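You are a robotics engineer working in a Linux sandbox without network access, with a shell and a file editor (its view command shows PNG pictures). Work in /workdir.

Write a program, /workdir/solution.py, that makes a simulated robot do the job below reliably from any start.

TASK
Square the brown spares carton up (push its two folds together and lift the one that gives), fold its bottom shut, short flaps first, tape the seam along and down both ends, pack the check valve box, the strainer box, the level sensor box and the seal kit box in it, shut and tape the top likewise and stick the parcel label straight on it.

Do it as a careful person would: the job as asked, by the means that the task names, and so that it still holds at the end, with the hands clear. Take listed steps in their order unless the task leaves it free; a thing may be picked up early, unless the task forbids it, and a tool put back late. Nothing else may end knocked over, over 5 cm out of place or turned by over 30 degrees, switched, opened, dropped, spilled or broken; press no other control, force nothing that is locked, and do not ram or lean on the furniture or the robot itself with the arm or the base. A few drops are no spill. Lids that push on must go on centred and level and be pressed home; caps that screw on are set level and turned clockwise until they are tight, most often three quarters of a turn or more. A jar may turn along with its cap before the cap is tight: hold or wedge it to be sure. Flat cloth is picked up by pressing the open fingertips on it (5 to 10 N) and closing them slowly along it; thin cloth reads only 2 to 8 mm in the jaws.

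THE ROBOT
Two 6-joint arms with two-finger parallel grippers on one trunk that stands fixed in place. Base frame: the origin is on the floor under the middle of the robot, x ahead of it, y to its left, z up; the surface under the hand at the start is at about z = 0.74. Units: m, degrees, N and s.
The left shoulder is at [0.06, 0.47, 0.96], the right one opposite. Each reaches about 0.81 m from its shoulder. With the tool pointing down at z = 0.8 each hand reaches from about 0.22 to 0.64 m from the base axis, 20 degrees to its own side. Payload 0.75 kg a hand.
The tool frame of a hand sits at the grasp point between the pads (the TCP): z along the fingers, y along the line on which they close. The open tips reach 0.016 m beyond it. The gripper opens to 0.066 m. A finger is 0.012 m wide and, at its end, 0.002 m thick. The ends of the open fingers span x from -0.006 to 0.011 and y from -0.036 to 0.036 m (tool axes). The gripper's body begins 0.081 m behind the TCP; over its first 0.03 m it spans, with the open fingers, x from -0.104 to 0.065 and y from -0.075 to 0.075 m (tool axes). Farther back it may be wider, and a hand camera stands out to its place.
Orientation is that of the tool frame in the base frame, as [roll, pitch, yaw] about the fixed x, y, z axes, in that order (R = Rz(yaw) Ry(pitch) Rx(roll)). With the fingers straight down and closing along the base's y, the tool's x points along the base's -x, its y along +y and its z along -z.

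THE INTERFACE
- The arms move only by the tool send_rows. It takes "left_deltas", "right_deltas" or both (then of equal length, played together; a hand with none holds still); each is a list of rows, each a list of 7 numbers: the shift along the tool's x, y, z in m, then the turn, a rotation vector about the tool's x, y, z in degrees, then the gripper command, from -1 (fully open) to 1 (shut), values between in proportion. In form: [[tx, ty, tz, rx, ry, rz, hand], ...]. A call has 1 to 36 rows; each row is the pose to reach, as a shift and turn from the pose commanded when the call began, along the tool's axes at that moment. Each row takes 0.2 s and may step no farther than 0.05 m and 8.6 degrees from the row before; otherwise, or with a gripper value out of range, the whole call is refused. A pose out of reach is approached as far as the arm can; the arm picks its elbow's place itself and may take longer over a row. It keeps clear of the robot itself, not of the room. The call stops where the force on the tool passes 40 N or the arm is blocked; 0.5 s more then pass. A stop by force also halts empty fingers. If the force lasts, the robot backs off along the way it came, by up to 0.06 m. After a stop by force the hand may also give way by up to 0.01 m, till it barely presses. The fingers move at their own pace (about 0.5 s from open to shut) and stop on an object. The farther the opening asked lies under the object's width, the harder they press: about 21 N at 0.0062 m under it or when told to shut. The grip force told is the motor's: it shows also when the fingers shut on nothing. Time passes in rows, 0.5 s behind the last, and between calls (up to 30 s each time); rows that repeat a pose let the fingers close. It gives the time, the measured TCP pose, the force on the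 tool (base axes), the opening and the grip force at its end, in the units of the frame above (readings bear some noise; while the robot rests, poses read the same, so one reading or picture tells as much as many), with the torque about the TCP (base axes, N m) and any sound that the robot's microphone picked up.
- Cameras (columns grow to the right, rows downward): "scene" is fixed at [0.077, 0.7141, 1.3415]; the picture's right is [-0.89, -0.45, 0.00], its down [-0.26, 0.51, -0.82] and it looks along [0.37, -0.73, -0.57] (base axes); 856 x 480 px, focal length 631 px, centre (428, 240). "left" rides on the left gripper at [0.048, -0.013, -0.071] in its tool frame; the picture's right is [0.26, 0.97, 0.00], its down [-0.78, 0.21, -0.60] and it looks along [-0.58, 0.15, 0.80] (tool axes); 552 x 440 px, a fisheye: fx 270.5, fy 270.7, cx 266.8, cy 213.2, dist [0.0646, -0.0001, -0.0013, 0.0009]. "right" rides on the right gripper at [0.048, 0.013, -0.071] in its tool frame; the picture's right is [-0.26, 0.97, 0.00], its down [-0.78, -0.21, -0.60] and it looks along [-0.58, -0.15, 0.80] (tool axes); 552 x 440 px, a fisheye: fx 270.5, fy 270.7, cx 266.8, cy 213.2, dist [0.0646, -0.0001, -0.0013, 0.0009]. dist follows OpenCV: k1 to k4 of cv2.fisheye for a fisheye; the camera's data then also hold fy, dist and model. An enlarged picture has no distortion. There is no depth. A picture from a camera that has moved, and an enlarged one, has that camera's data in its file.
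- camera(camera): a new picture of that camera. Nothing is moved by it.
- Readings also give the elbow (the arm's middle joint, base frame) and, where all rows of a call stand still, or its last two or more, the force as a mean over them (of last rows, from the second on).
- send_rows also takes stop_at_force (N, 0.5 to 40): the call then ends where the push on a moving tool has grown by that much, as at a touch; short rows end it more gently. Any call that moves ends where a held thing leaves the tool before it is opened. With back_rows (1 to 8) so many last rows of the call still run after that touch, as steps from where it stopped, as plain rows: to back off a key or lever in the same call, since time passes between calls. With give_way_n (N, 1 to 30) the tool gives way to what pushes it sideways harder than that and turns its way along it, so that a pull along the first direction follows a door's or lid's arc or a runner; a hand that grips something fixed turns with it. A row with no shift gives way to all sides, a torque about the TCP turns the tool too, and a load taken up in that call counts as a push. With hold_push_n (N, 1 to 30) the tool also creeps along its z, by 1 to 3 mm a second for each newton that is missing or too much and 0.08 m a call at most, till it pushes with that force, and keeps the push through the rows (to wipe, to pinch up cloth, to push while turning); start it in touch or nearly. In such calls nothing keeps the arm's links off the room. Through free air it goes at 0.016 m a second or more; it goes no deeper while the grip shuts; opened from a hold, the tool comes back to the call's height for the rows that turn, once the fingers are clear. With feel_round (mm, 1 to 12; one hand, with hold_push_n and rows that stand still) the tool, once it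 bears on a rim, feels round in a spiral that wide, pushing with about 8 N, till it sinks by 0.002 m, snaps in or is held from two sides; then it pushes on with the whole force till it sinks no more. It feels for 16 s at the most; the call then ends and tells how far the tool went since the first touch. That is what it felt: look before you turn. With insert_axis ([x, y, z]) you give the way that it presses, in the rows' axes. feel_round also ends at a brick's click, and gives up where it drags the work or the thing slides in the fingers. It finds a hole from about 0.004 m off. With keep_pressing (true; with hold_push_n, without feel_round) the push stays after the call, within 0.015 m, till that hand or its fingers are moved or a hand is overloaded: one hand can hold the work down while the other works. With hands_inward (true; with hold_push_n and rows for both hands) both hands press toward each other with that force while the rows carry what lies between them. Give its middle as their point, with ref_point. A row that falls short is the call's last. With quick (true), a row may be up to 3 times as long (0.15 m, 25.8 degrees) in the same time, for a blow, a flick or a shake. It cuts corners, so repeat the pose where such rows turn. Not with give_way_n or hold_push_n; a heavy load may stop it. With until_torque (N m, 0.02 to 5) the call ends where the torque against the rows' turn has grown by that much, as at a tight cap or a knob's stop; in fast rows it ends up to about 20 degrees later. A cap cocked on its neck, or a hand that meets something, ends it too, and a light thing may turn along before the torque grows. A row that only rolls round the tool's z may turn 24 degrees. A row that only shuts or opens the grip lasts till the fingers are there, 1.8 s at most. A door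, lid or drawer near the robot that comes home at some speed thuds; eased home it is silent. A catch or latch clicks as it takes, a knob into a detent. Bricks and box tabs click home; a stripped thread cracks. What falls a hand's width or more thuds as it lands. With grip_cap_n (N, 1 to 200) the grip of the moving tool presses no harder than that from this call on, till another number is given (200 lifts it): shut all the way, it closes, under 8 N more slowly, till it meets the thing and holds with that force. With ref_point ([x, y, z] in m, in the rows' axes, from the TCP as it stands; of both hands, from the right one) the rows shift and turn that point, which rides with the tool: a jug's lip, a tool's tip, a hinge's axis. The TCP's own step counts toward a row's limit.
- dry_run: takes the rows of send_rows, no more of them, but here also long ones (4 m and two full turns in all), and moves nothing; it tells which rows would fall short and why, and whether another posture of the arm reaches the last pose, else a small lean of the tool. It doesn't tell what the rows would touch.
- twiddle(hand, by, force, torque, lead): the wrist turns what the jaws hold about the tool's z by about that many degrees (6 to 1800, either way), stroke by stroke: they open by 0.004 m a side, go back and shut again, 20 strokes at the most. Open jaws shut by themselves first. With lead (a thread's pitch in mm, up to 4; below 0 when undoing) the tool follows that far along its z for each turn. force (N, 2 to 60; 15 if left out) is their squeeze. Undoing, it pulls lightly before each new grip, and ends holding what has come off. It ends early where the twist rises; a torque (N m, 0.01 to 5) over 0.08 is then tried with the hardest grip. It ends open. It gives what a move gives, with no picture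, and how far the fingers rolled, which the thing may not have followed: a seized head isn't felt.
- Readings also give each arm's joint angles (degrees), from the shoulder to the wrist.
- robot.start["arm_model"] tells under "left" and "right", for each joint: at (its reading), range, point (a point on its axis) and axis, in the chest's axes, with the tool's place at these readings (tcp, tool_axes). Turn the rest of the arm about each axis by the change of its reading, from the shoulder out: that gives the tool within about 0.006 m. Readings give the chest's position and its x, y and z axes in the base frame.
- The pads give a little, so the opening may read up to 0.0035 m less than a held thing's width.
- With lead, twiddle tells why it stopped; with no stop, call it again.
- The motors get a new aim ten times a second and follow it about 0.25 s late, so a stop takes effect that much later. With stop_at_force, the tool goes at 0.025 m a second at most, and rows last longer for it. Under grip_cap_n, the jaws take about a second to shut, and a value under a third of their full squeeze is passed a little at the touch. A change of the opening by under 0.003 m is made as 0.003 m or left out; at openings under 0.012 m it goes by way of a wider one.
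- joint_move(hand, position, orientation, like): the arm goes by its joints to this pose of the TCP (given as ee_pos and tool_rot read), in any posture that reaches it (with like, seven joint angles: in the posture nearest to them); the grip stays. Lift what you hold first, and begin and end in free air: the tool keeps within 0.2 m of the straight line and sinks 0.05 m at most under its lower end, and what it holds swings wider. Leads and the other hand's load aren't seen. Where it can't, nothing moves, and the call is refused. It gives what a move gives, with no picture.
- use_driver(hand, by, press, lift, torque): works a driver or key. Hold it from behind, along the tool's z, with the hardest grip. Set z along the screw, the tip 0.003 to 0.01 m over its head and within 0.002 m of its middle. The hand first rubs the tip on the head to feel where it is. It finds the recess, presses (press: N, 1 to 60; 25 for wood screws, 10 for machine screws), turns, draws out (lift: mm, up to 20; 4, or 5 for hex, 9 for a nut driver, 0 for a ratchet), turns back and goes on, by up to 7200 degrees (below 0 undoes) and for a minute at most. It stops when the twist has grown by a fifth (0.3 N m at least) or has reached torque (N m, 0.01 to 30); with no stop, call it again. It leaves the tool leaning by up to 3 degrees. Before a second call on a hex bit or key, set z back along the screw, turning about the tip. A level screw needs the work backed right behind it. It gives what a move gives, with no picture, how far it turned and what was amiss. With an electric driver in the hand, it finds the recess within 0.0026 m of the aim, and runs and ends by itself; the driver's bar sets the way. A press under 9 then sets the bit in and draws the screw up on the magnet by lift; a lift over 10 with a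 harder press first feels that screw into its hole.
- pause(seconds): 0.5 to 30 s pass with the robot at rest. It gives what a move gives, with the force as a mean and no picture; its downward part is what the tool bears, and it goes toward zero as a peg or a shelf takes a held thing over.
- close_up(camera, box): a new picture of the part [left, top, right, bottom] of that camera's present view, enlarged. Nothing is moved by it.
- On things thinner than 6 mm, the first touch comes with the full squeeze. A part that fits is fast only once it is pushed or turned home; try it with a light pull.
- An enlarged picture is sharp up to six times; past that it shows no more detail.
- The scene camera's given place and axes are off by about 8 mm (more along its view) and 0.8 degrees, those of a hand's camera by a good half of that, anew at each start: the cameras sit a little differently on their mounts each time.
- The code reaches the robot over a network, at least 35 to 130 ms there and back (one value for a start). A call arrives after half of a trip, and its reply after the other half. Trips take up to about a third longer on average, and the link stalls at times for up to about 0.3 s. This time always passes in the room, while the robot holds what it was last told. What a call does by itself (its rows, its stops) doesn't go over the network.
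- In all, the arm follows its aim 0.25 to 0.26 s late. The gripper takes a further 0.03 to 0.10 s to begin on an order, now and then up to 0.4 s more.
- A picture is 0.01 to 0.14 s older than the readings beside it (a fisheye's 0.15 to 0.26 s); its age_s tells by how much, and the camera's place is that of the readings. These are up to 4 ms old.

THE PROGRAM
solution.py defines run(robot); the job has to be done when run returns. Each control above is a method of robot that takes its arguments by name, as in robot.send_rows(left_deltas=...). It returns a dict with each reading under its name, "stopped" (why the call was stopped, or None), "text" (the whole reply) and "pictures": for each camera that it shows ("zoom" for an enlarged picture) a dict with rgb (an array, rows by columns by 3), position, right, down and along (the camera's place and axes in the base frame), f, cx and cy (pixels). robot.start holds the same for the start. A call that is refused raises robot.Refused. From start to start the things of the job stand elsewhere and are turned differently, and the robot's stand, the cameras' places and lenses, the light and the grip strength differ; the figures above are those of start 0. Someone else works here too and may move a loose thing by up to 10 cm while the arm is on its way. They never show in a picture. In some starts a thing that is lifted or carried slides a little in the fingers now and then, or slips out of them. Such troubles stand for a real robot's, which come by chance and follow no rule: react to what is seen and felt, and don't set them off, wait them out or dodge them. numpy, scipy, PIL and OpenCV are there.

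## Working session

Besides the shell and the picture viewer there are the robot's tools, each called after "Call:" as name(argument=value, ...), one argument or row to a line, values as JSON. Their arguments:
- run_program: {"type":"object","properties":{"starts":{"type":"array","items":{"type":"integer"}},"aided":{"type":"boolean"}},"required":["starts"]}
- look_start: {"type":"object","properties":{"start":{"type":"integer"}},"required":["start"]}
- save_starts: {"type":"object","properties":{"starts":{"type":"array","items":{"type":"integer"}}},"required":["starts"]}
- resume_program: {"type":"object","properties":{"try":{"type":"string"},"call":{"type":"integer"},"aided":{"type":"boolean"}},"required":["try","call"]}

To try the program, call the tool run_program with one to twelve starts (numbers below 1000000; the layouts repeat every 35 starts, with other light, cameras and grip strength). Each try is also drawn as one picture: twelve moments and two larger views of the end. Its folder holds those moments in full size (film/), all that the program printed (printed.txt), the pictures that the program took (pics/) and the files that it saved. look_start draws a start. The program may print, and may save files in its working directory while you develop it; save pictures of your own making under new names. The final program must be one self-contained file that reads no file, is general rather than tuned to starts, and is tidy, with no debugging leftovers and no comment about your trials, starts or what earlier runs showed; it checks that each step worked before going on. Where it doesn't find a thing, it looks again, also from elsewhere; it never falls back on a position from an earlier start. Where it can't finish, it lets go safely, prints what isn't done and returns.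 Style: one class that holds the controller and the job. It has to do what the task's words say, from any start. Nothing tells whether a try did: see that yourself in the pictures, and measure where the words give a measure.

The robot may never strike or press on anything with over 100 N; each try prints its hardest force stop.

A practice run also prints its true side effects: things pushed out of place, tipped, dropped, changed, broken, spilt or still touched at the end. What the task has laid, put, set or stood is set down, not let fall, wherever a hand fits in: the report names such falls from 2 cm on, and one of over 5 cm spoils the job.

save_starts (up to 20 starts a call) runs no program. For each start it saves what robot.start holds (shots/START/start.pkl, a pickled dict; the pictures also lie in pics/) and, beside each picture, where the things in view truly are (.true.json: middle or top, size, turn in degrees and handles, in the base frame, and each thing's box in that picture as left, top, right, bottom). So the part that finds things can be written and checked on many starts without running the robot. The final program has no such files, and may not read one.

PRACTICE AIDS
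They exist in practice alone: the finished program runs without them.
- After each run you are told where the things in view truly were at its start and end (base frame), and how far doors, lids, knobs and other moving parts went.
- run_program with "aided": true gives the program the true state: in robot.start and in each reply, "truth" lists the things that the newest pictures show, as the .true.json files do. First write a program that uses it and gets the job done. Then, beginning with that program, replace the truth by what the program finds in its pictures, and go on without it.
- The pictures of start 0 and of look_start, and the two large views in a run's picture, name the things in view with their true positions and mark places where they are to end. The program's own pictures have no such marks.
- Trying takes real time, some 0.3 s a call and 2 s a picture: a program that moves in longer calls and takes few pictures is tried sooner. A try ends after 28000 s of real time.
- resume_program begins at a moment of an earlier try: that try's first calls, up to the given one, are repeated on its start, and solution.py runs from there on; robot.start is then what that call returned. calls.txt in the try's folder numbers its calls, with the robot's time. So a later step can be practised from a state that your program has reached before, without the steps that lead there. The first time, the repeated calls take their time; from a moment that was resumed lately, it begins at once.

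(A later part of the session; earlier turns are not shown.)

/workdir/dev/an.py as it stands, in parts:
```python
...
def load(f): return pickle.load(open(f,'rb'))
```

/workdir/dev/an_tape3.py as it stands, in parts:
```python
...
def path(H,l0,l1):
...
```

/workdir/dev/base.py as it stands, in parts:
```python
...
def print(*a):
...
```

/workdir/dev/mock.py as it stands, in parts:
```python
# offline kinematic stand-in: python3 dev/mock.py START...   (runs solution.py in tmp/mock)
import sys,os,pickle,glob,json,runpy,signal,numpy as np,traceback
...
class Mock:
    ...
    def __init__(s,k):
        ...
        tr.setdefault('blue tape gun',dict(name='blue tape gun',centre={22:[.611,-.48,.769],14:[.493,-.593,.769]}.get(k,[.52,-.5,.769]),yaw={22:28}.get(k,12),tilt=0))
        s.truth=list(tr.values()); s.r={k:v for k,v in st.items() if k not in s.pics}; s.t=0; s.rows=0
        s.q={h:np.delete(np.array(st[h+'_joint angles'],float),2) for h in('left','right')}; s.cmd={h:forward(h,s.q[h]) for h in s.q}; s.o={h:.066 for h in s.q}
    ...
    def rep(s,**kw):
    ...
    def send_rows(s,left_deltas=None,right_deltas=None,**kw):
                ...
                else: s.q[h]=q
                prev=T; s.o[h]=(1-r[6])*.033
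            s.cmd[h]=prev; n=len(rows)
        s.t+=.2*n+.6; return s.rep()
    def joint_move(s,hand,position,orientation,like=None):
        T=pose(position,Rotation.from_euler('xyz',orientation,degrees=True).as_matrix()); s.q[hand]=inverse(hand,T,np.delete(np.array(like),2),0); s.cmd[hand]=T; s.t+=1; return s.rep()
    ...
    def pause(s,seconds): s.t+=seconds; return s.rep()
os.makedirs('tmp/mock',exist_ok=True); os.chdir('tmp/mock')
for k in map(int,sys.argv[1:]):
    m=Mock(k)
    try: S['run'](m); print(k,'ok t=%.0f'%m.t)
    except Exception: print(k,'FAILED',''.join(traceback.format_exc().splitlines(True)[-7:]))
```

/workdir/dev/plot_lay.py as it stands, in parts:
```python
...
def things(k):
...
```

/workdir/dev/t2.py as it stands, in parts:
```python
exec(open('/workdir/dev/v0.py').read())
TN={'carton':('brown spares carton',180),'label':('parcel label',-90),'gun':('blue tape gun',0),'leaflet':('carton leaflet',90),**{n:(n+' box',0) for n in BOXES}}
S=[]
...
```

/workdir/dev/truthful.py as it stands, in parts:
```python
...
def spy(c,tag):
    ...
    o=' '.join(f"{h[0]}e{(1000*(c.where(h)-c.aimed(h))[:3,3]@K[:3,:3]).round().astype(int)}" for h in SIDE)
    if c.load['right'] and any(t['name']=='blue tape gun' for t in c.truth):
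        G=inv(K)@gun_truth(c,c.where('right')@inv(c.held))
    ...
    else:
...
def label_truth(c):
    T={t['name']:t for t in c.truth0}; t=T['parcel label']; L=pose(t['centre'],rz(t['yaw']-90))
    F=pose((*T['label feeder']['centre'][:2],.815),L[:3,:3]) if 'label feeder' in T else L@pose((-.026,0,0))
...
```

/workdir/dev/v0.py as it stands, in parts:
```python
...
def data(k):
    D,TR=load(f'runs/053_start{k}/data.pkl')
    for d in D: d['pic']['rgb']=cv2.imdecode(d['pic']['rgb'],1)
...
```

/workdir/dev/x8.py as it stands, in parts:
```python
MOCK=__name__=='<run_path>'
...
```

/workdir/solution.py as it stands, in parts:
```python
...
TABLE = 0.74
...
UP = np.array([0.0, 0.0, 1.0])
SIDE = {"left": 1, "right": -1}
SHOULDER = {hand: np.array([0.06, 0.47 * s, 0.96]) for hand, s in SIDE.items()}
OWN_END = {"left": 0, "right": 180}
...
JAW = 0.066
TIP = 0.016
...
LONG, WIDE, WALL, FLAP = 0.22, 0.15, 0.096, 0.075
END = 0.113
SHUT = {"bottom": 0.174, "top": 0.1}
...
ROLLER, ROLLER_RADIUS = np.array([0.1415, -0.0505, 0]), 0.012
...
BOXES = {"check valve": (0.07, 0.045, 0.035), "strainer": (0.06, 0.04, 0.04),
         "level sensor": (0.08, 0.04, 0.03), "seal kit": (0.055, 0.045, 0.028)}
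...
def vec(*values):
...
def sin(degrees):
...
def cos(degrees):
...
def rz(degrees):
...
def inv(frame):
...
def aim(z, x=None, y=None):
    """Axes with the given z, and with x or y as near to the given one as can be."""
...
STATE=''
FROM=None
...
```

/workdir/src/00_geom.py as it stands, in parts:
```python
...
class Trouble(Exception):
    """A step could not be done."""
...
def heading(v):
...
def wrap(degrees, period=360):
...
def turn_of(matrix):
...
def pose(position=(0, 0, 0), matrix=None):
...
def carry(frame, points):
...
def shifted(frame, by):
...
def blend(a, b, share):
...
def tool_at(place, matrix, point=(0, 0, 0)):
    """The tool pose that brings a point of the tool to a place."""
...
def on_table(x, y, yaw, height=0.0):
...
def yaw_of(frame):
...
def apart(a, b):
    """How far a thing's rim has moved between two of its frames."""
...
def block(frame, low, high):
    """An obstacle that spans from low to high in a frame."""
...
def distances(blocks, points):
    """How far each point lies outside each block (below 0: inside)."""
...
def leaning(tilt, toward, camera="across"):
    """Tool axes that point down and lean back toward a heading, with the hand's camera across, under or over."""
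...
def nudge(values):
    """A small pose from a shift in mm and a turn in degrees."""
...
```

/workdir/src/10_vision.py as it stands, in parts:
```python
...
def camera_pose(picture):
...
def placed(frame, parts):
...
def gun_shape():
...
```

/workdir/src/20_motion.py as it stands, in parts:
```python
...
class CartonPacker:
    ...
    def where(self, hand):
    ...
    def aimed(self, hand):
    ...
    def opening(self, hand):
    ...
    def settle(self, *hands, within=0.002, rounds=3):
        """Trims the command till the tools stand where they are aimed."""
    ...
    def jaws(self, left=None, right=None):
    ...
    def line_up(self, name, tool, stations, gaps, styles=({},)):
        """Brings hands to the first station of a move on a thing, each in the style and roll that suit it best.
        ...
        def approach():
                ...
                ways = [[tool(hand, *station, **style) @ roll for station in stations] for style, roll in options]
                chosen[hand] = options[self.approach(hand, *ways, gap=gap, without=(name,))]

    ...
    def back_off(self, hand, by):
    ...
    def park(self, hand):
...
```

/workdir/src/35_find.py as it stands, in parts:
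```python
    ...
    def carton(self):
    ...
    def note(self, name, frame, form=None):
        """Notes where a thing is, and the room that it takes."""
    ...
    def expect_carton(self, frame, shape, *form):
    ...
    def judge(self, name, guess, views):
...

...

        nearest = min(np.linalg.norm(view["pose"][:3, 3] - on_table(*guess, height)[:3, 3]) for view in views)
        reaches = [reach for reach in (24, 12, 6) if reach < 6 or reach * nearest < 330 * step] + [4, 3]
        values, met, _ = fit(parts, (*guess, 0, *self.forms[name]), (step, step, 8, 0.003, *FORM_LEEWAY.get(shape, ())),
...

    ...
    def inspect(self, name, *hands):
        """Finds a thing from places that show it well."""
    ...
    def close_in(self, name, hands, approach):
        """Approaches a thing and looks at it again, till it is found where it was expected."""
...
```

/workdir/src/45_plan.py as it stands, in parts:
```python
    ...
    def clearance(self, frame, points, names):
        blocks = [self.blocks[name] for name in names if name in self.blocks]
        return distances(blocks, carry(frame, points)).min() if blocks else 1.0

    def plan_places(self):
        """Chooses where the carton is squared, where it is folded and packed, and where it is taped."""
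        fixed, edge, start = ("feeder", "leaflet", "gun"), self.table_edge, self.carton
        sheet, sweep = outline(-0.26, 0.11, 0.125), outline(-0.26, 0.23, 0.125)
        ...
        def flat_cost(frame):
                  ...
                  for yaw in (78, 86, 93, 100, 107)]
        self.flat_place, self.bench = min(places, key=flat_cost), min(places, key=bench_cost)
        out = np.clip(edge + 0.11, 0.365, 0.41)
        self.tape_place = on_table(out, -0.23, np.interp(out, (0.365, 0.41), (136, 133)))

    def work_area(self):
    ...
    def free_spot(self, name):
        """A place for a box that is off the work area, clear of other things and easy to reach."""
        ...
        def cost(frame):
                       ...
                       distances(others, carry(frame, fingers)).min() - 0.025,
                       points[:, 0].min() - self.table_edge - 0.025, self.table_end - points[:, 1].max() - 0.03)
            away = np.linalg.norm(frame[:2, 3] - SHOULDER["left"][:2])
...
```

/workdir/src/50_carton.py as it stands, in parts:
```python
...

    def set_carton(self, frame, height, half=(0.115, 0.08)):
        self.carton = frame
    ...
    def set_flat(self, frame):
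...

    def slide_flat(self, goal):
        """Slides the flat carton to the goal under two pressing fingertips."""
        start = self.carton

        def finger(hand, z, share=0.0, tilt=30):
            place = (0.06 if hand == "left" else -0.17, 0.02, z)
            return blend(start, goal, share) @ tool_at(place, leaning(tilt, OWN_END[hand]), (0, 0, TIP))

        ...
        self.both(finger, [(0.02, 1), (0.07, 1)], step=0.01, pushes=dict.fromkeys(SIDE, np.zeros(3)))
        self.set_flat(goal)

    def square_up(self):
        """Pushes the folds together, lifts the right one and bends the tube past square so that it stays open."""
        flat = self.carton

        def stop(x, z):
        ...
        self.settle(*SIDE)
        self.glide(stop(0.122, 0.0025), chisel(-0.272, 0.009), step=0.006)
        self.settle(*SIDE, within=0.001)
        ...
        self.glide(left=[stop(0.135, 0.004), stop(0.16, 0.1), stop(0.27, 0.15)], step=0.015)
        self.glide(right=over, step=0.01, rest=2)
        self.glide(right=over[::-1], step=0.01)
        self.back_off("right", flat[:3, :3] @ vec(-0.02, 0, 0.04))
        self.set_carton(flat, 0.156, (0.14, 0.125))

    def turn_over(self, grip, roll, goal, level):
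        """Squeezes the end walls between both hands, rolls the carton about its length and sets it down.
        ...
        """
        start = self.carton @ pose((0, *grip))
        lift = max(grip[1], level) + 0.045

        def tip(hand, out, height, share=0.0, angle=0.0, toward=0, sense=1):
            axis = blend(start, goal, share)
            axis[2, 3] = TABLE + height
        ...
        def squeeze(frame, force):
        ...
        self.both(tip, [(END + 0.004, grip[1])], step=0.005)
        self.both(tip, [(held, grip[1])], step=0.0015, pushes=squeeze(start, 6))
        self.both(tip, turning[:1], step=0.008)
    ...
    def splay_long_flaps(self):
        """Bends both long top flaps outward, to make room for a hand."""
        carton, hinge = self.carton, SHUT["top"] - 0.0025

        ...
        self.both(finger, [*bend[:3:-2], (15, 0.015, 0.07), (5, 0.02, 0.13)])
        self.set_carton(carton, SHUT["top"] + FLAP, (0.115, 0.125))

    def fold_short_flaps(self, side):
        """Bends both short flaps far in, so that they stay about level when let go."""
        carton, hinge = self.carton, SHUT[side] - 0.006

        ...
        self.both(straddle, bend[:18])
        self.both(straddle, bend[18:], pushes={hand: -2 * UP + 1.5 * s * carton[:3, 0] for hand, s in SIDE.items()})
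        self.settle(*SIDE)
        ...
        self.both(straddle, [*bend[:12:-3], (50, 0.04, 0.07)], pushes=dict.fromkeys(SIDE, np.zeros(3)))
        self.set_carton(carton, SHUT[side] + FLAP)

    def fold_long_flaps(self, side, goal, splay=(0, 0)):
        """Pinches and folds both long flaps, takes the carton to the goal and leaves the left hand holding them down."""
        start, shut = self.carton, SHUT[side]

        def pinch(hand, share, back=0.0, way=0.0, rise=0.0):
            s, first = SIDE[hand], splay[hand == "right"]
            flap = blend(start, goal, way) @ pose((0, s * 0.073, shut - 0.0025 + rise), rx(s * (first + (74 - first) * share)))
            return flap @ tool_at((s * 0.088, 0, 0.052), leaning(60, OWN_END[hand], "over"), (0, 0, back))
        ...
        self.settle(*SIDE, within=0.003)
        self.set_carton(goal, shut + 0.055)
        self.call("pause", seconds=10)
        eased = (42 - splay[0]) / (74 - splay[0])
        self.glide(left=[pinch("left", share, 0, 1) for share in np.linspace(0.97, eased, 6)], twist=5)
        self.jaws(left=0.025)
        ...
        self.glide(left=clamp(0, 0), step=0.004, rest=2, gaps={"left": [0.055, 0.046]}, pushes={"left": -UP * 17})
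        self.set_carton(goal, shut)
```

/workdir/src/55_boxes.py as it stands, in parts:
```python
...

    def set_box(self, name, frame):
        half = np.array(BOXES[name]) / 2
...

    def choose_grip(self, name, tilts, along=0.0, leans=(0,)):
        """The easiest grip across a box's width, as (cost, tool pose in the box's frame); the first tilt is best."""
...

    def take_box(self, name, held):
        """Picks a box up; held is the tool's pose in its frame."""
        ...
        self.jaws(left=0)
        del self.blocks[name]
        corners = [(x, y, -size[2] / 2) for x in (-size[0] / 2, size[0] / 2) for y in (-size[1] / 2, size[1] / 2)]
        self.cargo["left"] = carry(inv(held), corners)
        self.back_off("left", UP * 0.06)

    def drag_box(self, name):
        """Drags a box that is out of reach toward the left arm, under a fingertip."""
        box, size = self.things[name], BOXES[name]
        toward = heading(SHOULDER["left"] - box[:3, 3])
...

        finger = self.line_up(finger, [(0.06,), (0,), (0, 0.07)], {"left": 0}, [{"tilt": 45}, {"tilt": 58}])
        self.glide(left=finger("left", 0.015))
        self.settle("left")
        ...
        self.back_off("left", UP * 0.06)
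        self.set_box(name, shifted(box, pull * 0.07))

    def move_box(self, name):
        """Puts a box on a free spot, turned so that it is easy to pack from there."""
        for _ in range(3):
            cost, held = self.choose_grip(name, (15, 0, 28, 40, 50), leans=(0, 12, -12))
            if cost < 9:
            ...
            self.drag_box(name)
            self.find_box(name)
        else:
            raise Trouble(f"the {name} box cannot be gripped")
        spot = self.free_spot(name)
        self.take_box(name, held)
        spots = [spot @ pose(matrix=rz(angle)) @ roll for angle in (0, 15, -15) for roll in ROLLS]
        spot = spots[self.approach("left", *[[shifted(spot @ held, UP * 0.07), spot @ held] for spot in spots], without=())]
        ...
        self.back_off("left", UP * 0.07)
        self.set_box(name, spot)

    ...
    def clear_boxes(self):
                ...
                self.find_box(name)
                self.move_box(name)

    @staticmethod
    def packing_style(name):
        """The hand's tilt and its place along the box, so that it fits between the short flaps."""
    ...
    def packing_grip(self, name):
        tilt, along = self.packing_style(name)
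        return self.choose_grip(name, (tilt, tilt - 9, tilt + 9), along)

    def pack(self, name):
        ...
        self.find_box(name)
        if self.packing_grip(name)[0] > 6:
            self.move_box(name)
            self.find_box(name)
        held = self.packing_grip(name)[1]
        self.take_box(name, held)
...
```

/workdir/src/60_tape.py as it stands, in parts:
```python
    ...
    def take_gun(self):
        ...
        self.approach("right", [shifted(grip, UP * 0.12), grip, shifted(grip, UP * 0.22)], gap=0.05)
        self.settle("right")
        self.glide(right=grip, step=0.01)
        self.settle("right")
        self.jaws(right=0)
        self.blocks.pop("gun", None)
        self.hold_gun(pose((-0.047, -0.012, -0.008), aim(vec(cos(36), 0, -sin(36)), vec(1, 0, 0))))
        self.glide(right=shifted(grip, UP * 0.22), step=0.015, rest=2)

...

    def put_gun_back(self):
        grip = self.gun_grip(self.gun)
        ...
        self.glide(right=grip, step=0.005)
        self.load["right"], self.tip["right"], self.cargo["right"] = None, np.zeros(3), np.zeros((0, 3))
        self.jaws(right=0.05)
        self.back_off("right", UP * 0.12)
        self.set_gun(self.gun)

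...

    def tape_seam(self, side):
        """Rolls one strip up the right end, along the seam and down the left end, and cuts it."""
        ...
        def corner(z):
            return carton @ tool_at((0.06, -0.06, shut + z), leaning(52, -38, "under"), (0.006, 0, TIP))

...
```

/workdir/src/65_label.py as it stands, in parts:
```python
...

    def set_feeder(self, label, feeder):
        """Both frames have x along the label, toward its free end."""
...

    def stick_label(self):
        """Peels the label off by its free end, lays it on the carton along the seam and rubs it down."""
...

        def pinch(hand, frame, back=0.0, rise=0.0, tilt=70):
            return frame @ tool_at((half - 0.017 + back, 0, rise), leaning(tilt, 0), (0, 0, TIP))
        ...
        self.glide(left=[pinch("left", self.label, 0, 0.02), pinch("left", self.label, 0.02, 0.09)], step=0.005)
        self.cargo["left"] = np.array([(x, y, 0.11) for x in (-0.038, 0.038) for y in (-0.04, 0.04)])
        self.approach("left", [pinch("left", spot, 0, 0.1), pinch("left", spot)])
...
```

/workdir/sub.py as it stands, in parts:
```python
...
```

```bash
cd /workdir && python3 - <<'E'
from sub import *
sub('35','reach * nearest < 330 * step','reach * nearest < 400 * step')
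# ---- plan
sub('45','''fixed, edge, start = ("feeder", "leaflet", "gun"), self.table_edge, self.carton''','''fixed, start = ("label", "leaflet", "gun"), self.carton
        edge = 0.4 - self.inside(vec(0.4, -0.2, TABLE)[None])''')
sub('45','''    def plan_places(self):''','''    def inside(self, points):
        """How far points are from the table's edges."""
        return -distances([self.tabletop], points).max()

    def plan_places(self):''')
sub('45','''        self.flat_place, self.bench = min(places, key=flat_cost), min(places, key=bench_cost)
''','''        self.flat_place, self.bench = min(places, key=flat_cost), min(places, key=bench_cost)
        if flat_cost(start) < flat_cost(self.flat_place) + 0.5:
            self.flat_place = start
''')
sub('45','''points[:, 0].min() - self.table_edge - 0.025, self.table_end - points[:, 1].max() - 0.03)''','''self.inside(points) - 0.03)''')
sub('45','''        blocks = [self.blocks[name] for name in names if name in self.blocks]
        return distances(blocks, carry(frame, points)).min() if blocks else 1.0
''','''        return distances([self.blocks[name] for name in names], carry(frame, points)).min()
''')
# ---- carton
cut('50','    def set_carton','    def slide_flat','')
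sub('50','''        start = self.carton

        def finger(hand, z''','''
        def finger(hand, z''')
sub('50','return blend(start, goal, share) @ tool_at(place, leaning(tilt, OWN_END','return blend(self.carton, goal, share) @ tool_at(place, leaning(tilt, OWN_END')
sub('50','self.line_up(','self.line_up("carton", ',0)
sub('50','self.set_flat(goal)','self.note("carton", goal)')
cut('50','        flat = self.carton\n','        self.glide(stop(0.122','''        tips, table = {"left": (0, 0, TIP), "right": (0, 0.033, TIP)}, dict.fromkeys(SIDE, 0.0)

        def stop(x, z):
            return self.carton @ tool_at((x, 0, table["left"] + z), leaning(42, 0), tips["left"])

        def chisel(x, z, tilt=40):
            return self.carton @ tool_at((x, 0, table["right"] + z), leaning(tilt, 180) @ rz(180), tips["right"])

        def arc(angle, reach, tilt=40):
            return chisel(-LONG / 2 - reach * cos(angle), 0.0035 + reach * sin(angle), tilt)

        def over(angles):
            return [shifted(arc(angle, WIDE, 3), -UP * 0.011 * min(1, (150 - angle) / 40)) for angle in angles]

        def approach():
            self.approach("left", [stop(0.135, 0.12), stop(0.107, 0), stop(0.27, 0.15)], gap=0)
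            self.approach("right", [chisel(-0.285, 0.12), arc(0, 0.15), arc(45, 0.15), arc(90, 0.15), *over((90, 145))], gap=JAW)

        self.close_in("carton", SIDE, approach)
        self.glide(stop(0.13, 0.02), chisel(-0.28, 0.02))
        self.settle(*SIDE)
        self.glide(stop(0.13, -0.004), chisel(-0.28, -0.004), step=0.003, rest=2, pushes=dict.fromkeys(SIDE, -UP * 2))
        table = {hand: carry(inv(self.carton) @ self.where(hand), tips[hand])[2] - 0.001 for hand in SIDE}
        self.glide(stop(0.13, 0.02), chisel(-0.28, 0.02), step=0.006, pushes=dict.fromkeys(SIDE, np.zeros(3)))
''')
sub('50','right=over, step','right=over(range(90, 146, 5)), step')
sub('50','right=over[::-1], step','right=over(range(145, 89, -5)), step')
sub('50','''flat[:3, :3] @ vec(-0.02, 0, 0.04))
        self.set_carton(flat, 0.156, (0.14, 0.125))''','''self.carton[:3, :3] @ vec(-0.02, 0, 0.04))
        self.expect_carton(self.carton, tube_shape, 85)''')
sub('50','''        start = self.carton @ pose((0, *grip))
''','')
sub('50','axis = blend(start, goal, share)','axis = blend(self.carton @ pose((0, *grip)), goal, share)')
sub('50','squeeze(start, 6)','squeeze(self.carton, 6)')
sub('50','''        carton, hinge = self.carton, SHUT["top"] - 0.0025''','''        hinge = SHUT["top"] - 0.0025''')
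sub('50','''        carton, hinge = self.carton, SHUT[side] - 0.006''','''        hinge = SHUT[side] - 0.006''')
sub('50','return carton @ tool_at','return self.carton @ tool_at',0)
sub('50','1.5 * s * carton[:3, 0]','1.5 * s * self.carton[:3, 0]')
sub('50','self.set_carton(carton, SHUT["top"] + FLAP, (0.115, 0.125))','self.expect_carton(self.carton, standing_shape, SHUT["top"], 0, -42, -42, 0)')
sub('50','self.set_carton(carton, SHUT[side] + FLAP)','self.note("carton", self.carton, (*self.forms["carton"][:4], 83))')
sub('50','def fold_long_flaps(self, side, goal, splay=(0, 0)):','def fold_long_flaps(self, side, goal):')
sub('50','''        start, shut = self.carton, SHUT[side]
''','''        shut = SHUT[side]
''')
sub('50','''            s, first = SIDE[hand], splay[hand == "right"]
            flap = blend(start, goal, way)''','''            s, first = SIDE[hand], self.forms["carton"][2 + (hand == "right")]
            flap = blend(self.carton, goal, way)''')
sub('50','''        self.set_carton(goal, shut + 0.055)
        self.call("pause", seconds=10)
        eased = (42 - splay[0]) / (74 - splay[0])
''','''        self.note("carton", goal)
        self.blocks["carton"] = block(goal, (-END, -0.08, 0), (END, 0.08, shut + 0.055))
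        self.call("pause", seconds=10)
        eased = np.interp(42, (self.forms["carton"][2], 74), (0, 1))
''')
sub('50','self.set_carton(goal, shut)','self.expect_carton(goal, standing_shape, shut, 0, 90, 90, 90)')
# ---- boxes
cut('55','    def set_box','    def choose_grip','')
cut('55','    def take_box','        del self.blocks[name]','''    def take_box(self, name, choose):
        """Picks a box up with the grip that choose() gives, and gives that grip."""
        size = BOXES[name]

        def approach():
            held = choose()[1]
            if held is None:
                raise Trouble(f"the {name} box is out of reach")
            grip = self.things[name] @ held
            self.approach("left", [grip @ pose((0, 0, -0.09)), shifted(grip, UP * 0.04), grip], gap=size[1] + 0.02, without=(name,))
            return held

        held = self.close_in(name, ["left"], approach)
        grip = self.things[name] @ held
        self.glide(left=shifted(grip, UP * 0.04))
        self.settle("left")
        self.glide(left=grip, step=0.008)
        self.settle("left")
        self.jaws(left=0)
        if abs(self.opening("left") - size[1] + 0.002) > 0.005:
            raise Trouble(f"the fingers missed the {name} box")
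''')
sub('55','''        self.back_off("left", UP * 0.06)

    def drag_box''','''        self.back_off("left", UP * 0.06)
        return held

    def drag_box''')
cut('55','        box, size = self.things[name], BOXES[name]','        self.glide(left=finger("left", 0.015))','''        toward = heading(SHOULDER["left"] - self.things[name][:3, 3])
        pull = vec(cos(toward), sin(toward), 0)

        def finger(hand, rise, far=0.0, tilt=55):
            box = self.things[name]
            spot = carry(box, (0.012 * np.sign(box[:3, 0] @ pull), 0, BOXES[name][2] / 2))
            return tool_at(spot + UP * rise + pull * far, leaning(tilt, toward), (0, 0, TIP))

        finger = self.line_up(name, finger, [(0.06, 0.04), (0,), (0, 0.07)], {"left": 0}, [{"tilt": 45}, {"tilt": 58}])
''')
sub('55','self.set_box(name, shifted(box, pull * 0.07))','self.note(name, shifted(self.things[name], pull * 0.07))')
cut('55','        for _ in range(3):\n            cost, held','        spots = [spot @','''        choose = partial(self.choose_grip, name, (15, 0, 28, 40, 50), leans=(0, 12, -12))
        for _ in range(3):
            if choose()[0] > 9:
                self.drag_box(name)
                self.inspect(name, "left")
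        spot, held = self.free_spot(name), self.take_box(name, choose)
''')
sub('55','self.set_box(name, spot)','self.note(name, spot)')
sub('55','''                self.find_box(name)
                self.move_box(name)

''','''                self.move_box(name)

''')
cut('55','        self.find_box(name)\n        if self.packing','        tilt, along = self.packing_style(name)\n        grip','''        if self.packing_grip(name)[0] > 6:
            self.move_box(name)
        self.take_box(name, partial(self.packing_grip, name))
''')
s=open('src/55_boxes.py').read().rstrip('\n')+'\n        del self.things[name]\n\n'; open('src/55_boxes.py','w').write(s)
# ---- tape
cut('60','    @staticmethod\n    def gun_grip','        self.settle("right")','''    def gun_grip(self, rise=0.0):
        return self.things["gun"] @ pose((-0.045, -0.017, rise - 0.004), aim(vec(cos(48), 0, -sin(48)), vec(1, 0, 0)))

    def take_gun(self):
        self.close_in("gun", ["right"], lambda: self.approach(
            "right", [self.gun_grip(0.12), self.gun_grip(), self.gun_grip(0.22)], gap=0.05, without=("gun",)))
        self.glide(right=self.gun_grip(0.06))
''')
sub('60','''        self.glide(right=grip, step=0.01)''','''        self.glide(right=self.gun_grip(), step=0.01)''')
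sub('60','''        self.blocks.pop("gun", None)
''','''        if not 0.012 < self.opening("right") < 0.024:
            raise Trouble("the fingers missed the tape gun's handle")
        del self.blocks["gun"]
''')
sub('60','right=shifted(grip, UP * 0.22)','right=self.gun_grip(0.22)')
cut('60','    def put_gun_back','        self.load["right"], self.tip','''    def check_held_gun(self):
        """Sees how the gun sits in the fingers."""
        view, tool = self.look("right"), self.where("right")

        def held(*change):
            return self.held @ nudge(change)

        change, met, _ = fit(lambda *change: placed(tool @ inv(held(*change)), gun_shape()), np.zeros(6),
                             (6, 1, 6, 2, 8, 3), [view], (30, 20, 10, 5, 3))
        if met < 0.25:
            raise Trouble("the tape gun does not sit right in the hand")
        self.hold_gun(held(*change))

    def put_gun_back(self):
        self.approach("right", [self.gun_grip(0.15), self.gun_grip()])
        self.glide(right=self.gun_grip(0.05))
        self.settle("right")
        self.glide(right=self.gun_grip(), step=0.005)
''')
cut('60','        self.set_gun(self.gun)','    def tape_seam','''        self.note("gun", self.things["gun"])

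''')
# ---- label
cut('65','    def set_feeder','    def stick_label','')
cut('65','        def pinch(hand','        self.cargo["left"] = np.array','''        def pinch(hand, frame=None, back=0.0, rise=0.0, swing=0):
            frame = self.things["label"] if frame is None else frame
            return frame @ tool_at((half - 0.017 + back, 0, rise), leaning(70, swing), (0, 0, TIP))

        spot = self.carton @ pose((0.004, -0.024, top))
        way = [(None, 0.06, 0.05), (None, 0.035), (), (None, 0.02, 0.09)]
        styles = [{"swing": swing} for swing in (0, -20, -40)]
        pinch = self.line_up("label", pinch, way, {"left": 0.022}, styles)
        self.glide(left=pinch("left", *way[1]), step=0.012)
        self.settle("left")
        self.glide(left=pinch("left"), step=0.005)
        self.settle("left")
        self.jaws(left=0)
        self.glide(left=[pinch("left", None, 0, 0.02), pinch("left", *way[3])], step=0.005)
''')
sub('20','''                chosen[hand] = options[self.approach(hand, *ways, gap=gap, without=(name,))]''','''                costs = [styles.index(style) / 4 for style, _ in options]
                chosen[hand] = options[self.approach(hand, *ways, gap=gap, costs=costs, without=(name,))]''')
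open('src/70_job.py','w').write('''
    # ---- the job

    def make_room(self):
        self.plan_places()
        self.clear_boxes()
        if apart(self.carton, self.flat_place) > 0.01:
            self.slide_flat(self.flat_place)

    def stand_up(self):
        self.inspect("carton", *SIDE)
        self.turn_over((0.032, 0.1), 90, self.bench @ pose((0, -0.025, 0)), 0.163)
        self.expect_carton(self.bench, standing_shape, SHUT["bottom"], 0, 0, 0, 0)

    def fold_shorts(self, side):
        self.inspect("carton", *SIDE)
        self.fold_short_flaps(side)

    def fold_longs(self, side):
        self.inspect("carton", *SIDE)
        self.fold_long_flaps(side, self.tape_place)

    def tape(self, side):
        self.inspect("carton", "right")
        self.take_gun()
        self.tape_seam(side)
        self.put_gun_back()

    def turn_upright(self):
        self.inspect("carton", *SIDE)
        self.turn_over((0, 0.117), 180, self.bench, 0.062)
        self.expect_carton(self.bench, standing_shape, SHUT["top"], 0, 0, 0, 0)

    def open_wide(self):
        self.inspect("carton", *SIDE)
        self.splay_long_flaps()
        self.inspect("carton", *SIDE)
        self.park("right")

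    def label(self):
        self.inspect("carton", *SIDE)
        self.park("right")
        self.stick_label()
        self.inspect("carton", *SIDE)
        for hand in SIDE:
            self.park(hand)

    def steps(self):
        return [("survey", self.survey), ("room", self.make_room), ("square", self.square_up), ("stand", self.stand_up),
                ("shortsb", partial(self.fold_shorts, "bottom")), ("longsb", partial(self.fold_longs, "bottom")),
                ("tapeb", partial(self.tape, "bottom")), ("flip", self.turn_upright), ("splay", self.open_wide),
                *[(name[:4], partial(self.pack, name)) for name in BOXES],
                ("shortst", partial(self.fold_shorts, "top")), ("longst", partial(self.fold_longs, "top")),
                ("tapet", partial(self.tape, "top")), ("label", self.label)]
''')
E
cp dev/devtail.py old/devtail_0410.py; cp dev/truthful.py old/truthful_0410.py
cat > dev/devtail.py <<'E'


# ======== development only
import time,signal,pickle,builtins,base64,zlib,traceback,sys,os
np.set_printoptions(precision=4, suppress=True, linewidth=200)
_T0=time.time(); _LOG=[]; MOCK=bool(os.environ.get('MOCKRUN'))
def log(*a):
    if not _LOG: _LOG.append(open('log.txt','w'))
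    builtins.print(*a,file=_LOG[0],flush=True)
def keep(name,obj): pickle.dump(obj,open(name+'.pkl','wb'))
TN={'carton':('brown spares carton',180),'label':('parcel label',-90),'gun':('blue tape gun',0),'leaflet':('carton leaflet',90),**{n:(n+' box',0) for n in BOXES}}
SPY=[]
def mm(v): return ','.join(f'{1000*x:.0f}' for x in v)
def angles(T):
    g=lambda n:(f"{T['brown spares carton '+n]['now']:.0f}" if 'brown spares carton '+n in T else '.')
    return f"w{g('left wall') if g('left wall')!='.' else g('right wall')} "+' '.join(e[0].upper()+'/'.join(g(f'{s} {e} flap') for s in('front','back','left','right')) for e in('bottom','top'))
def true_frame(c,name,T):
    t=T.get(TN[name][0])
    if not t or name not in c.things: return None
    F=c.things[name]
    if name=='carton' and c.models[name][0] is standing_shape:
        yaw=yaw_of(F)+wrap(t['yaw']-yaw_of(F),180); b=T.get('brown spares carton back wall'); y=rz(yaw)[:,1]
        m=(np.array(t['centre'])+b['centre'])/2 if b else np.array(t['centre'])-y*.075*np.sign((np.array(t['centre'])-F[:3,3])@y)
        return on_table(*m[:2],yaw)
    return on_table(*t['centre'][:2],t['yaw']+TN[name][1],MODELS[name][1])@pose((-.0965*(name=='leaflet'),0,0))
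class Dev(CartonPacker):
    n=0; limit=5000; T={}; scores=[]; short=0
    def call(s,name,**kw):
        if time.time()-_T0>s.limit: raise SystemExit('watchdog')
        signal.alarm(400)
        r=super().call(name,**kw); s.n+=1
        if name in('send_rows','joint_move'): s.T={}
        if name in('camera','close_up'): s.T={**s.T,**{t['name']:t for t in r.get('truth') or []}}
        for k in r:
            if 'out of reach' in k: log(' SHORT',s.n,s.at(),k[:5],str(r[k])[:90])
        if r.get('stopped'): log(' STOP',s.n,s.at(),r['stopped'][:110])
        if r.get('heard'):
            w=str(r['heard']).replace(',',' ').split(); log(' ~',s.n,s.at(),' '.join(f'{w.count(x)}{x}' for x in dict.fromkeys(w)))
        return r
    def at(s):
        f=sys._getframe(1)
        while f.f_back and f.f_code.co_name in('call','send','follow','glide','both','roll','back_off','travel','approach','settle','jaws','anchor','bite','dab','<lambda>','close_in','line_up'): f=f.f_back
        return f'{f.f_code.co_name[:8]}{f.f_lineno-f.f_code.co_firstlineno}'
    def look(s,hand):
        v=super().look(hand); v['n']=s.n; v['T']=s.T; return v
    def judge(s,name,guess,views):
        r=super().judge(name,guess,views); s.scores.append(r); return r
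    def bare(s):
        d={k:v for k,v in s.__dict__.items() if k not in('robot','reading','models','scores')}
        return {**d,'shape':s.models['carton'][0].__name__,'reading':{k:v for k,v in s.reading.items() if k not in('pictures','truth','text')}}
    def recognise(s,name,views,anywhere=False):
        s.scores=[]; old=s.things.get(name); T={}
        for v in views: T.update(v['T'])
        keep(f'r{s.n:04d}{name[:4]}',(s.bare(),name,[{k:x for k,x in v.items() if k not in('tints','shown')} for v in views]))
        if MOCK:
            if old is None:
                s.things[name]=pose(); s.note(name,true_frame(s,name,T))
            return True
        ok=super().recognise(name,views,anywhere); F=true_frame(s,name,T); o=''
        if ok and old is not None: e=inv(old)@s.things[name]; o+=f' mv {mm(e[:2,3])},{yaw_of(e):.0f}'
        if ok and F is not None: e=inv(F)@s.things[name]; o+=f' err {mm(e[:3,3])},{wrap(yaw_of(e),180):.0f}'
        if name=='carton' and s.forms[name]: o+=f" form {np.round(s.forms[name][-4:]).astype(int).tolist()} {angles(T)}"
        log(f" [{s.n}] {name[:5]} {sys._getframe(1).f_code.co_name[:3]} {'/'.join(f'{100*r[0]:.0f}' for r in s.scores)}{'' if ok else ' NO'}{o}")
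        return ok
    def glide(s,*a,**k):
        super().glide(*a,**k)
        if SPY and not MOCK:
            tag=s.at()
            if SPY[0](tag): s.spy(tag)
    def spy(s,tag):
        p=s.scene; X=carry(inv(camera_pose(p)),carry(s.carton,(0,0,.1))); u=X[:2]/X[2]*p['f']+(p['cx'],p['cy']); w=int(np.clip(.3*p['f']/X[2],72,400)); h=int(w*.56)
        x=int(np.clip(u[0],w,856-w)); y=int(np.clip(u[1],h,480-h)); r=s.call('close_up',camera='scene',box=[x-w,y-h,x+w,y+h]); t=s.T.get('brown spares carton')
        log(f'  <{s.n}>',tag,' '.join(f"{h[0]}e {mm((s.where(h)-s.aimed(h))[:3,3]@s.carton[:3,:3])}" for h in SIDE),t and f"C {mm(carry(inv(s.carton),t['centre']))} y{wrap(t['yaw']-yaw_of(s.carton),180):.0f} t{t['tilt']}",angles(s.T))
    def plan_places(s):
        super().plan_places(); log(' places',[(*F[:2,3].round(2).tolist(),round(yaw_of(F))) for F in(s.carton,s.flat_place,s.bench,s.tape_place)],'edge',round(.4-s.inside(vec(.4,-.2,TABLE)[None]),3))
    def check_held_gun(s):
        old=s.held
        if MOCK: return
        keep(f'r{s.n+1:04d}held',(s.bare(),'held',[]))
        super().check_held_gun(); t=s.T.get('blue tape gun'); o=''
        if t and 'handles' in t: G=s.where('right')@inv(s.held); o=f"err c {mm(G[:3,3]-t['centre'])} h {mm(carry(G,(-.0935,-.017,0))-t['handles'][0])}"
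        log(f' [{s.n}] held',mm(s.held[:3,3]),turn_of(inv(old)@s.held).round(1),'roller mv',mm(carry(inv(s.held),ROLLER)-carry(inv(old),ROLLER)),o)
    def mark(s,name):
        keep('state_'+name,s.bare()); log('==',name,'call',s.n,'t',int(s.reading['time_s']),'wall',int(time.time()-_T0))
def restore(c,d):
    c.__dict__.update(d); c.models={**MODELS,'carton':(globals()[d['shape']],*MODELS['carton'][1:])}
def begin(robot):
    signal.alarm(400); c=Dev.__new__(Dev)
    if STATE:
        restore(c,pickle.loads(zlib.decompress(base64.b64decode(STATE)))); c.robot=robot; c.reading={**c.reading,**robot.start}
    else:
        c.__init__(robot); c.scene={k:v for k,v in robot.start['pictures']['scene'].items() if k!='rgb'}
    if MOCK:
        c.calibrate=lambda views,flat=None:flat and on_table(*flat); c.judge=lambda *a:(1,)
        c.outline_table=lambda views:setattr(c,'tabletop',block(pose(),(robot.edge,-.9,0),(robot.edge+.74,.45,2)))
    return c
def drive(robot,until=None,before=None):
    c=begin(robot); steps=c.steps(); names=[n for n,_ in steps]
    try:
        for name,step in steps[names.index(FROM)+1 if FROM else 0:]:
            if before: before(c,name)
            step(); c.mark(name)
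            if name==until: break
    except Exception as e:
        if MOCK: raise
        log('FAILED',name,repr(e),[f'{f.name}{f.lineno}' for f in traceback.extract_tb(sys.exc_info()[2])][1:]); c.mark('failed')
E
: > dev/truthful.py; : > dev/consts.py
cat > dev/z1.py <<'E'
def run(robot): drive(robot)
E
python3 - <<'E'
from sub import *
sub('dev/mock.py',"        s.truth=list(tr.values());","""        G=json.load(open('/workdir/tmp/guns.json')) if os.path.exists('/workdir/tmp/guns.json') else {}
        for n,t in G.get(str(k),{}).items():
            if n=='edge': s.edge=t
            else: tr[n]=t
        tr.setdefault('carton leaflet',dict(name='carton leaflet',centre=[.8,-.18,.87],yaw=-90)); s.edge=getattr(s,'edge',.22)
        s.truth=list(tr.values());""")
sub('dev/mock.py',"prev=T; s.o[h]=(1-r[6])*.033","prev=T; s.o[h]=(1-r[6])*.033\n                if r[6]>.99: s.o[h]=max(s.o[h],s.want(h))")
sub('dev/mock.py',"    def joint_move","""    def want(s,h):
        f=sys._getframe(1)
        while f:
            if f.f_code.co_name=='take_box': return g['BOXES'][f.f_locals['name']][1]-.002
            if f.f_code.co_name=='take_gun': return .017
            f=f.f_back
        return 0
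    def joint_move""")
sub('dev/mock.py',"s.cmd[h]=prev; n=len(rows)","s.cmd[h]=prev; n=len(rows)")
sub('dev/mock.py',"s.t+=.2*n+.6; return s.rep()","s.t+=.2*n+.6; return s.rep(heard='rip') if sys._getframe(6).f_code.co_name=='bite' else s.rep()")
sub('dev/mock.py',"os.makedirs('tmp/mock',exist_ok=True); os.chdir('tmp/mock')","D='tmp/mock'+os.environ.get('M',''); os.makedirs(D,exist_ok=True); os.chdir(D)")
sub('dev/mock.py',"''.join(traceback.format_exc().splitlines(True)[-7:]))","repr(sys.exc_info()[1]),[f'{f.name}{f.lineno}' for f in traceback.extract_tb(sys.exc_info()[2])][3:],flush=True)")
sub('dev/mock.py',"print(k,'ok t=%.0f'%m.t)","print(k,'ok t=%.0f'%m.t,flush=True)")
import json,pickle
G={}
for k,e in {0:.19,2:.27,4:.265,8:.22,11:.27,18:.22,19:.32,21:.22,27:.21,31:.22,33:.22,34:.27}.items():
    D,TR=pickle.load(open(f'runs/053_start{k}/data.pkl','rb')); T={}
    for d in D[::-1]: T.update({t['name']:t for t in d['truth']})
    G[k]={n:T[n] for n in('blue tape gun','carton leaflet','parcel label',*[x for x in T if x.endswith(' box')]) if n in T}; G[k]['edge']=e
json.dump(G,open('tmp/guns.json','w'))
E
export OMP_NUM_THREADS=1; ./mk dev/z1.py && time timeout 300 python3 dev/mock.py 0; cat tmp/mock/log.txt
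```

```text
0 FAILED AttributeError("Can't get local object 'begin.<locals>.<lambda>'") ['survey1113', 'recognise1760', 'keep1716']
left 48 [[89, 16, 83, -21, 51, 128], [49, 3, 144, -63, -39, 124], [49, -1, 124, 84, 35, 44], [105, 38, 64, -62, 71, -117], [103, 13, 129, -107, 38, -133], [27, 26, 99, -103, -53, -24], [45, 30, 96, 61, 35, -122], [104, 13, 122, 102, -58, -143]]
right 198 [[-59, -65, 157, 31, 104, -86], [0, 37, 85, 38, 86, -162], [98, 13, 118, -50, 67, -144], [161, -56, 160, -46, 116, -24], [35, -41, 158, 42, 27, 93], [112, 3, 112, -33, 81, 152], [84, 51, 56, -26, 109, 114], [-54, -2, 145, 53, 80, 124]]
t 139.19999999999996 wall 1.479950189590454
left 28 [[91, 18, 115, -83, 50, 32], [75, 33, 85, -31, 21, 130], [44, 14, 127, -77, -40, 135], [89, 17, 122, 60, -29, 49], [44, 14, 127, 103, 40, -45], [91, 18, 115, 97, -50, -148], [63, 36, 67, -4, 32, -144], [45, 13, 106, -103, -39, -130]]
right 188 [[-88, -16, 167, 28, 86, -75], [12, 30, 86, 25, 73, -147], [144, -9, 159, -55, 74, -118], [76, -23, 160, 104, -32, 21], [76, 45, 68, -30, 101, 109], [88, -35, 136, -33, 63, 159], [-22, -9, 160, -110, -48, 69], [-86, -80, 164, 60, 116, 112]]
t 151.4 wall 2.9679946899414062
left 35 [[32, 17, 100, 72, 51, 49], [96, 42, 76, 109, -57, 16], [78, 11, 125, 84, -40, -143], [96, 42, 76, -71, 57, -164], [32, 17, 100, -108, -51, -131], [78, 11, 125, -96, 40, 37], [79, 40, 79, -54, 41, 115], [29, 18, 121, -92, -49, 140]]
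right 131 [[18, -45, 150, 11, 41, -48], [111, -9, 160, -82, 60, -124], [71, 45, 63, -44, 85, -160], [-7, 9, 134, 72, 43, -155], [-7, 9, 134, -108, -43, 25], [87, 1, 115, -38, 68, 133], [41, 29, 58, -2, 83, 161], [111, -9, 160, 98, -60, 56]]
t 143.6 wall 4.397024869918823
left 36 [[87, 9, 128, -91, 46, 39], [33, 11, 131, -85, -47, 134], [66, 28, 83, -10, 25, 164], [86, 13, 104, 108, -49, 130], [33, 11, 131, 95, 47, -46], [87, 9, 128, 89, -46, -141], [102, 42, 75, -69, 62, -163], [36, 9, 111, -104, -47, -134]]
right 151 [[60, -65, 162, -46, 37, -94], [76, 43, 66, -43, 87, -155], [-7, 2, 144, 76, 42, -160], [-7, 2, 144, -104, -42, 20], [84, 28, 100, -41, 78, 103], [119, -6, 149, -50, 82, 58], [-20, 40, 74, 55, 93, 149], [125, -4, 154, 110, -67, 57]]
t 155.6 wall 5.993223428726196
left 63 [[25, 14, 102, 70, 57, 107], [95, 4, 116, 108, -55, 137], [29, 2, 146, 96, 50, -52], [97, 2, 139, 94, -53, -137], [109, 36, 86, -68, 66, -155], [16, 29, 95, -109, -62, -25], [97, 2, 139, -86, 53, 43], [29, 2, 146, -84, -50, 128]]
right 157 [[14, -67, 164, 56, 49, 78], [-33, -5, 148, 69, 68, 130], [45, 27, 62, 7, 85, 164], [123, 5, 135, -47, 86, 57], [105, -48, 158, -65, 68, -50], [110, 38, 83, -55, 89, -144], [13, -8, 142, -109, -33, -15], [74, -14, 163, 82, -30, -76]]
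t 146.2 wall 7.48429274559021
left 32 [[85, 42, 64, -46, 54, -13], [65, 9, 128, 14, -18, -101], [101, 25, 103, 106, -58, -152], [101, 23, 110, -99, 35, -146], [36, 33, 88, -103, -46, -16], [60, 12, 130, -57, -31, 127], [36, 33, 88, 77, 46, 164], [91, 16, 101, 104, -27, 61]]
right 212 [[-34, 39, 81, 24, 115, -66], [39, -57, 162, -12, 32, -133], [121, 0, 124, -48, 96, -76], [100, 48, 63, -45, 109, -139], [-120, -15, 158, 26, 93, 107], [55, -19, 151, -23, 27, 134], [58, 25, 95, -13, 82, 122], [162, -48, 153, -26, 99, 163]]
t 150.79999999999998 wall 8.997541427612305
left 27 [[32, 23, 89, 69, 52, 53], [70, 15, 125, 25, -22, 72], [76, 45, 70, -49, 42, 107], [74, 15, 119, -97, 37, 34], [29, 23, 112, -95, -49, 145], [76, 19, 94, 110, -41, 122], [85, 36, 68, -63, 53, -125], [74, 15, 119, 83, -37, -146]]
right 122 [[100, -15, 165, -91, 55, -125], [67, 43, 66, -45, 81, -162], [-10, 13, 127, 68, 46, -152], [-32, -25, 166, -90, -50, -43], [19, 30, 80, 26, 64, 128], [-32, -25, 166, 90, 50, 137], [100, -15, 165, 89, -55, 55], [72, 13, 129, -69, 46, 156]]
t 161.99999999999991 wall 10.510714292526245
left 39 [[77, 33, 94, -61, 36, 123], [74, 4, 135, -104, 38, 43], [20, 16, 124, -97, -55, 138], [96, 33, 92, 104, -55, 24], [25, 10, 126, 109, 32, 139], [25, 14, 104, -109, -56, -135], [72, 40, 62, -39, 48, -150], [74, 4, 135, 76, -38, -137]]
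right 112 [[11, 3, 146, 93, 32, -102], [51, 29, 82, -24, 54, -147], [103, -2, 151, -87, 56, -126], [-23, 10, 127, -107, -64, -41], [-23, 10, 127, 73, 64, 139], [76, 51, 58, -43, 87, 145], [79, 21, 115, -61, 53, 152], [103, -2, 151, 93, -56, 54]]
t 161.79999999999998 wall 12.055840492248535
left 34 [[101, 50, 57, -58, 91, 19], [79, 32, 93, -60, 38, 62], [35, 13, 129, -84, -46, 136], [35, 13, 129, 96, 46, -44], [37, 43, 73, 51, 47, -114], [87, 11, 125, 90, -46, -143], [37, 11, 108, -105, -46, -133], [87, 15, 100, 109, -50, 129]]
right 159 [[-30, -43, 158, 62, 78, 38], [72, -12, 151, 98, -29, 23], [48, -69, 163, -31, 32, -114], [127, -6, 157, -69, 67, -122], [54, 46, 57, -23, 88, -153], [-10, 2, 144, 73, 44, -160], [84, 26, 104, -42, 76, 104], [15, -20, 158, -101, -30, 158]]
t 149.39999999999998 wall 13.532371759414673
left 27 [[89, 26, 83, -66, 54, -57], [46, 15, 102, -105, -39, -127], [43, 48, 63, 47, 45, -104], [45, 16, 124, 103, 39, -43], [89, 19, 118, 63, -28, 46], [37, 31, 74, 64, 51, 124], [45, 16, 124, -77, -39, 137], [90, 20, 111, 97, -49, -150]]
right 186 [[-86, -12, 163, 29, 85, -74], [44, 46, 57, -18, 95, -135], [148, -11, 162, -52, 76, -116], [72, -26, 162, 104, -29, 17], [-28, 43, 69, 51, 101, 146], [86, 18, 119, -42, 72, 110], [109, -62, 157, -35, 80, 114], [-76, -72, 163, 59, 104, 111]]
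t 156.8 wall 15.09533953666687
left 33 [[76, 29, 91, -36, 19, 136], [43, 11, 132, -75, -41, 132], [26, 37, 80, -109, -56, -14], [81, 7, 114, -88, 18, -111], [98, 41, 60, -62, 66, -122], [93, 15, 119, 96, -51, -146], [43, 11, 132, 105, 41, -48], [81, 7, 114, 92, -18, 69]]
right 186 [[-1, -74, 157, 19, 67, -64], [-20, -2, 150, 68, 48, -165], [-13, 32, 68, 25, 104, -103], [112, 24, 109, -54, 84, -133], [127, -40, 156, -60, 82, -94], [83, -19, 157, 105, -36, 24], [78, 48, 62, -29, 104, 109], [62, 4, 129, -35, 40, 118]]
t 131.99999999999997 wall 16.45464062690735
left 38 [[29, 11, 108, 73, 53, 44], [99, 36, 88, 107, -58, 23], [80, 5, 134, 82, -42, -138], [99, 36, 88, -73, 58, -157], [29, 11, 108, -107, -53, -136], [80, 5, 134, -98, 42, 42], [80, 34, 92, -60, 39, 124], [24, 13, 128, -93, -52, 136]]
right 132 [[-4, -38, 156, 71, 56, 46], [59, 45, 59, -22, 89, 92], [26, -11, 150, -93, -23, 158], [112, -2, 152, 100, -60, 55], [112, -2, 152, -80, 60, -125], [100, 32, 95, -60, 80, -143], [-4, -38, 156, -109, -56, -134], [1, 6, 138, 79, 38, -155]]
t 150.79999999999995 wall 17.90135884284973
real	0m0.566s
user	0m0.482s
sys	0m0.058s
```

```bash
cd /workdir && python3 - <<'E'
from sub import *
cut('dev/devtail.py','    if MOCK:\n        c.calibrate','    return c\n','')
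sub('dev/devtail.py','def restore(','''if MOCK:
    Dev.calibrate=lambda s,views,flat=None:flat and on_table(*flat); Dev.judge=lambda *a:(1,)
    Dev.outline_table=lambda s,views:setattr(s,'tabletop',block(pose(),(s.robot.edge,-.9,0),(s.robot.edge+.74,.45,2)))
def restore(''')
sub('dev/devtail.py',"        keep(f'r{s.n:04d}{name","        if not MOCK: keep(f'r{s.n:04d}{name")
E
export OMP_NUM_THREADS=1; ./mk dev/z1.py && time timeout 300 python3 dev/mock.py 0; cat tmp/mock/log.txt
```

```text
0 FAILED Trouble('the left hand cannot work at [ 0.31  -0.176  0.93 ]') ['fold_longs1673', 'fold_long_flaps1365', 'approach887']
== survey call 38 t 89 wall 0
 places [(0.31, -0.12, 105), (0.32, -0.05, 93), (0.36, -0.05, 100), (0.36, -0.23, 136)] edge 0.19
== room call 87 t 176 wall 2
== square call 106 t 220 wall 2
== stand call 123 t 257 wall 2
== shortsb call 138 t 317 wall 3
real	0m4.015s
user	0m3.811s
sys	0m0.161s
```

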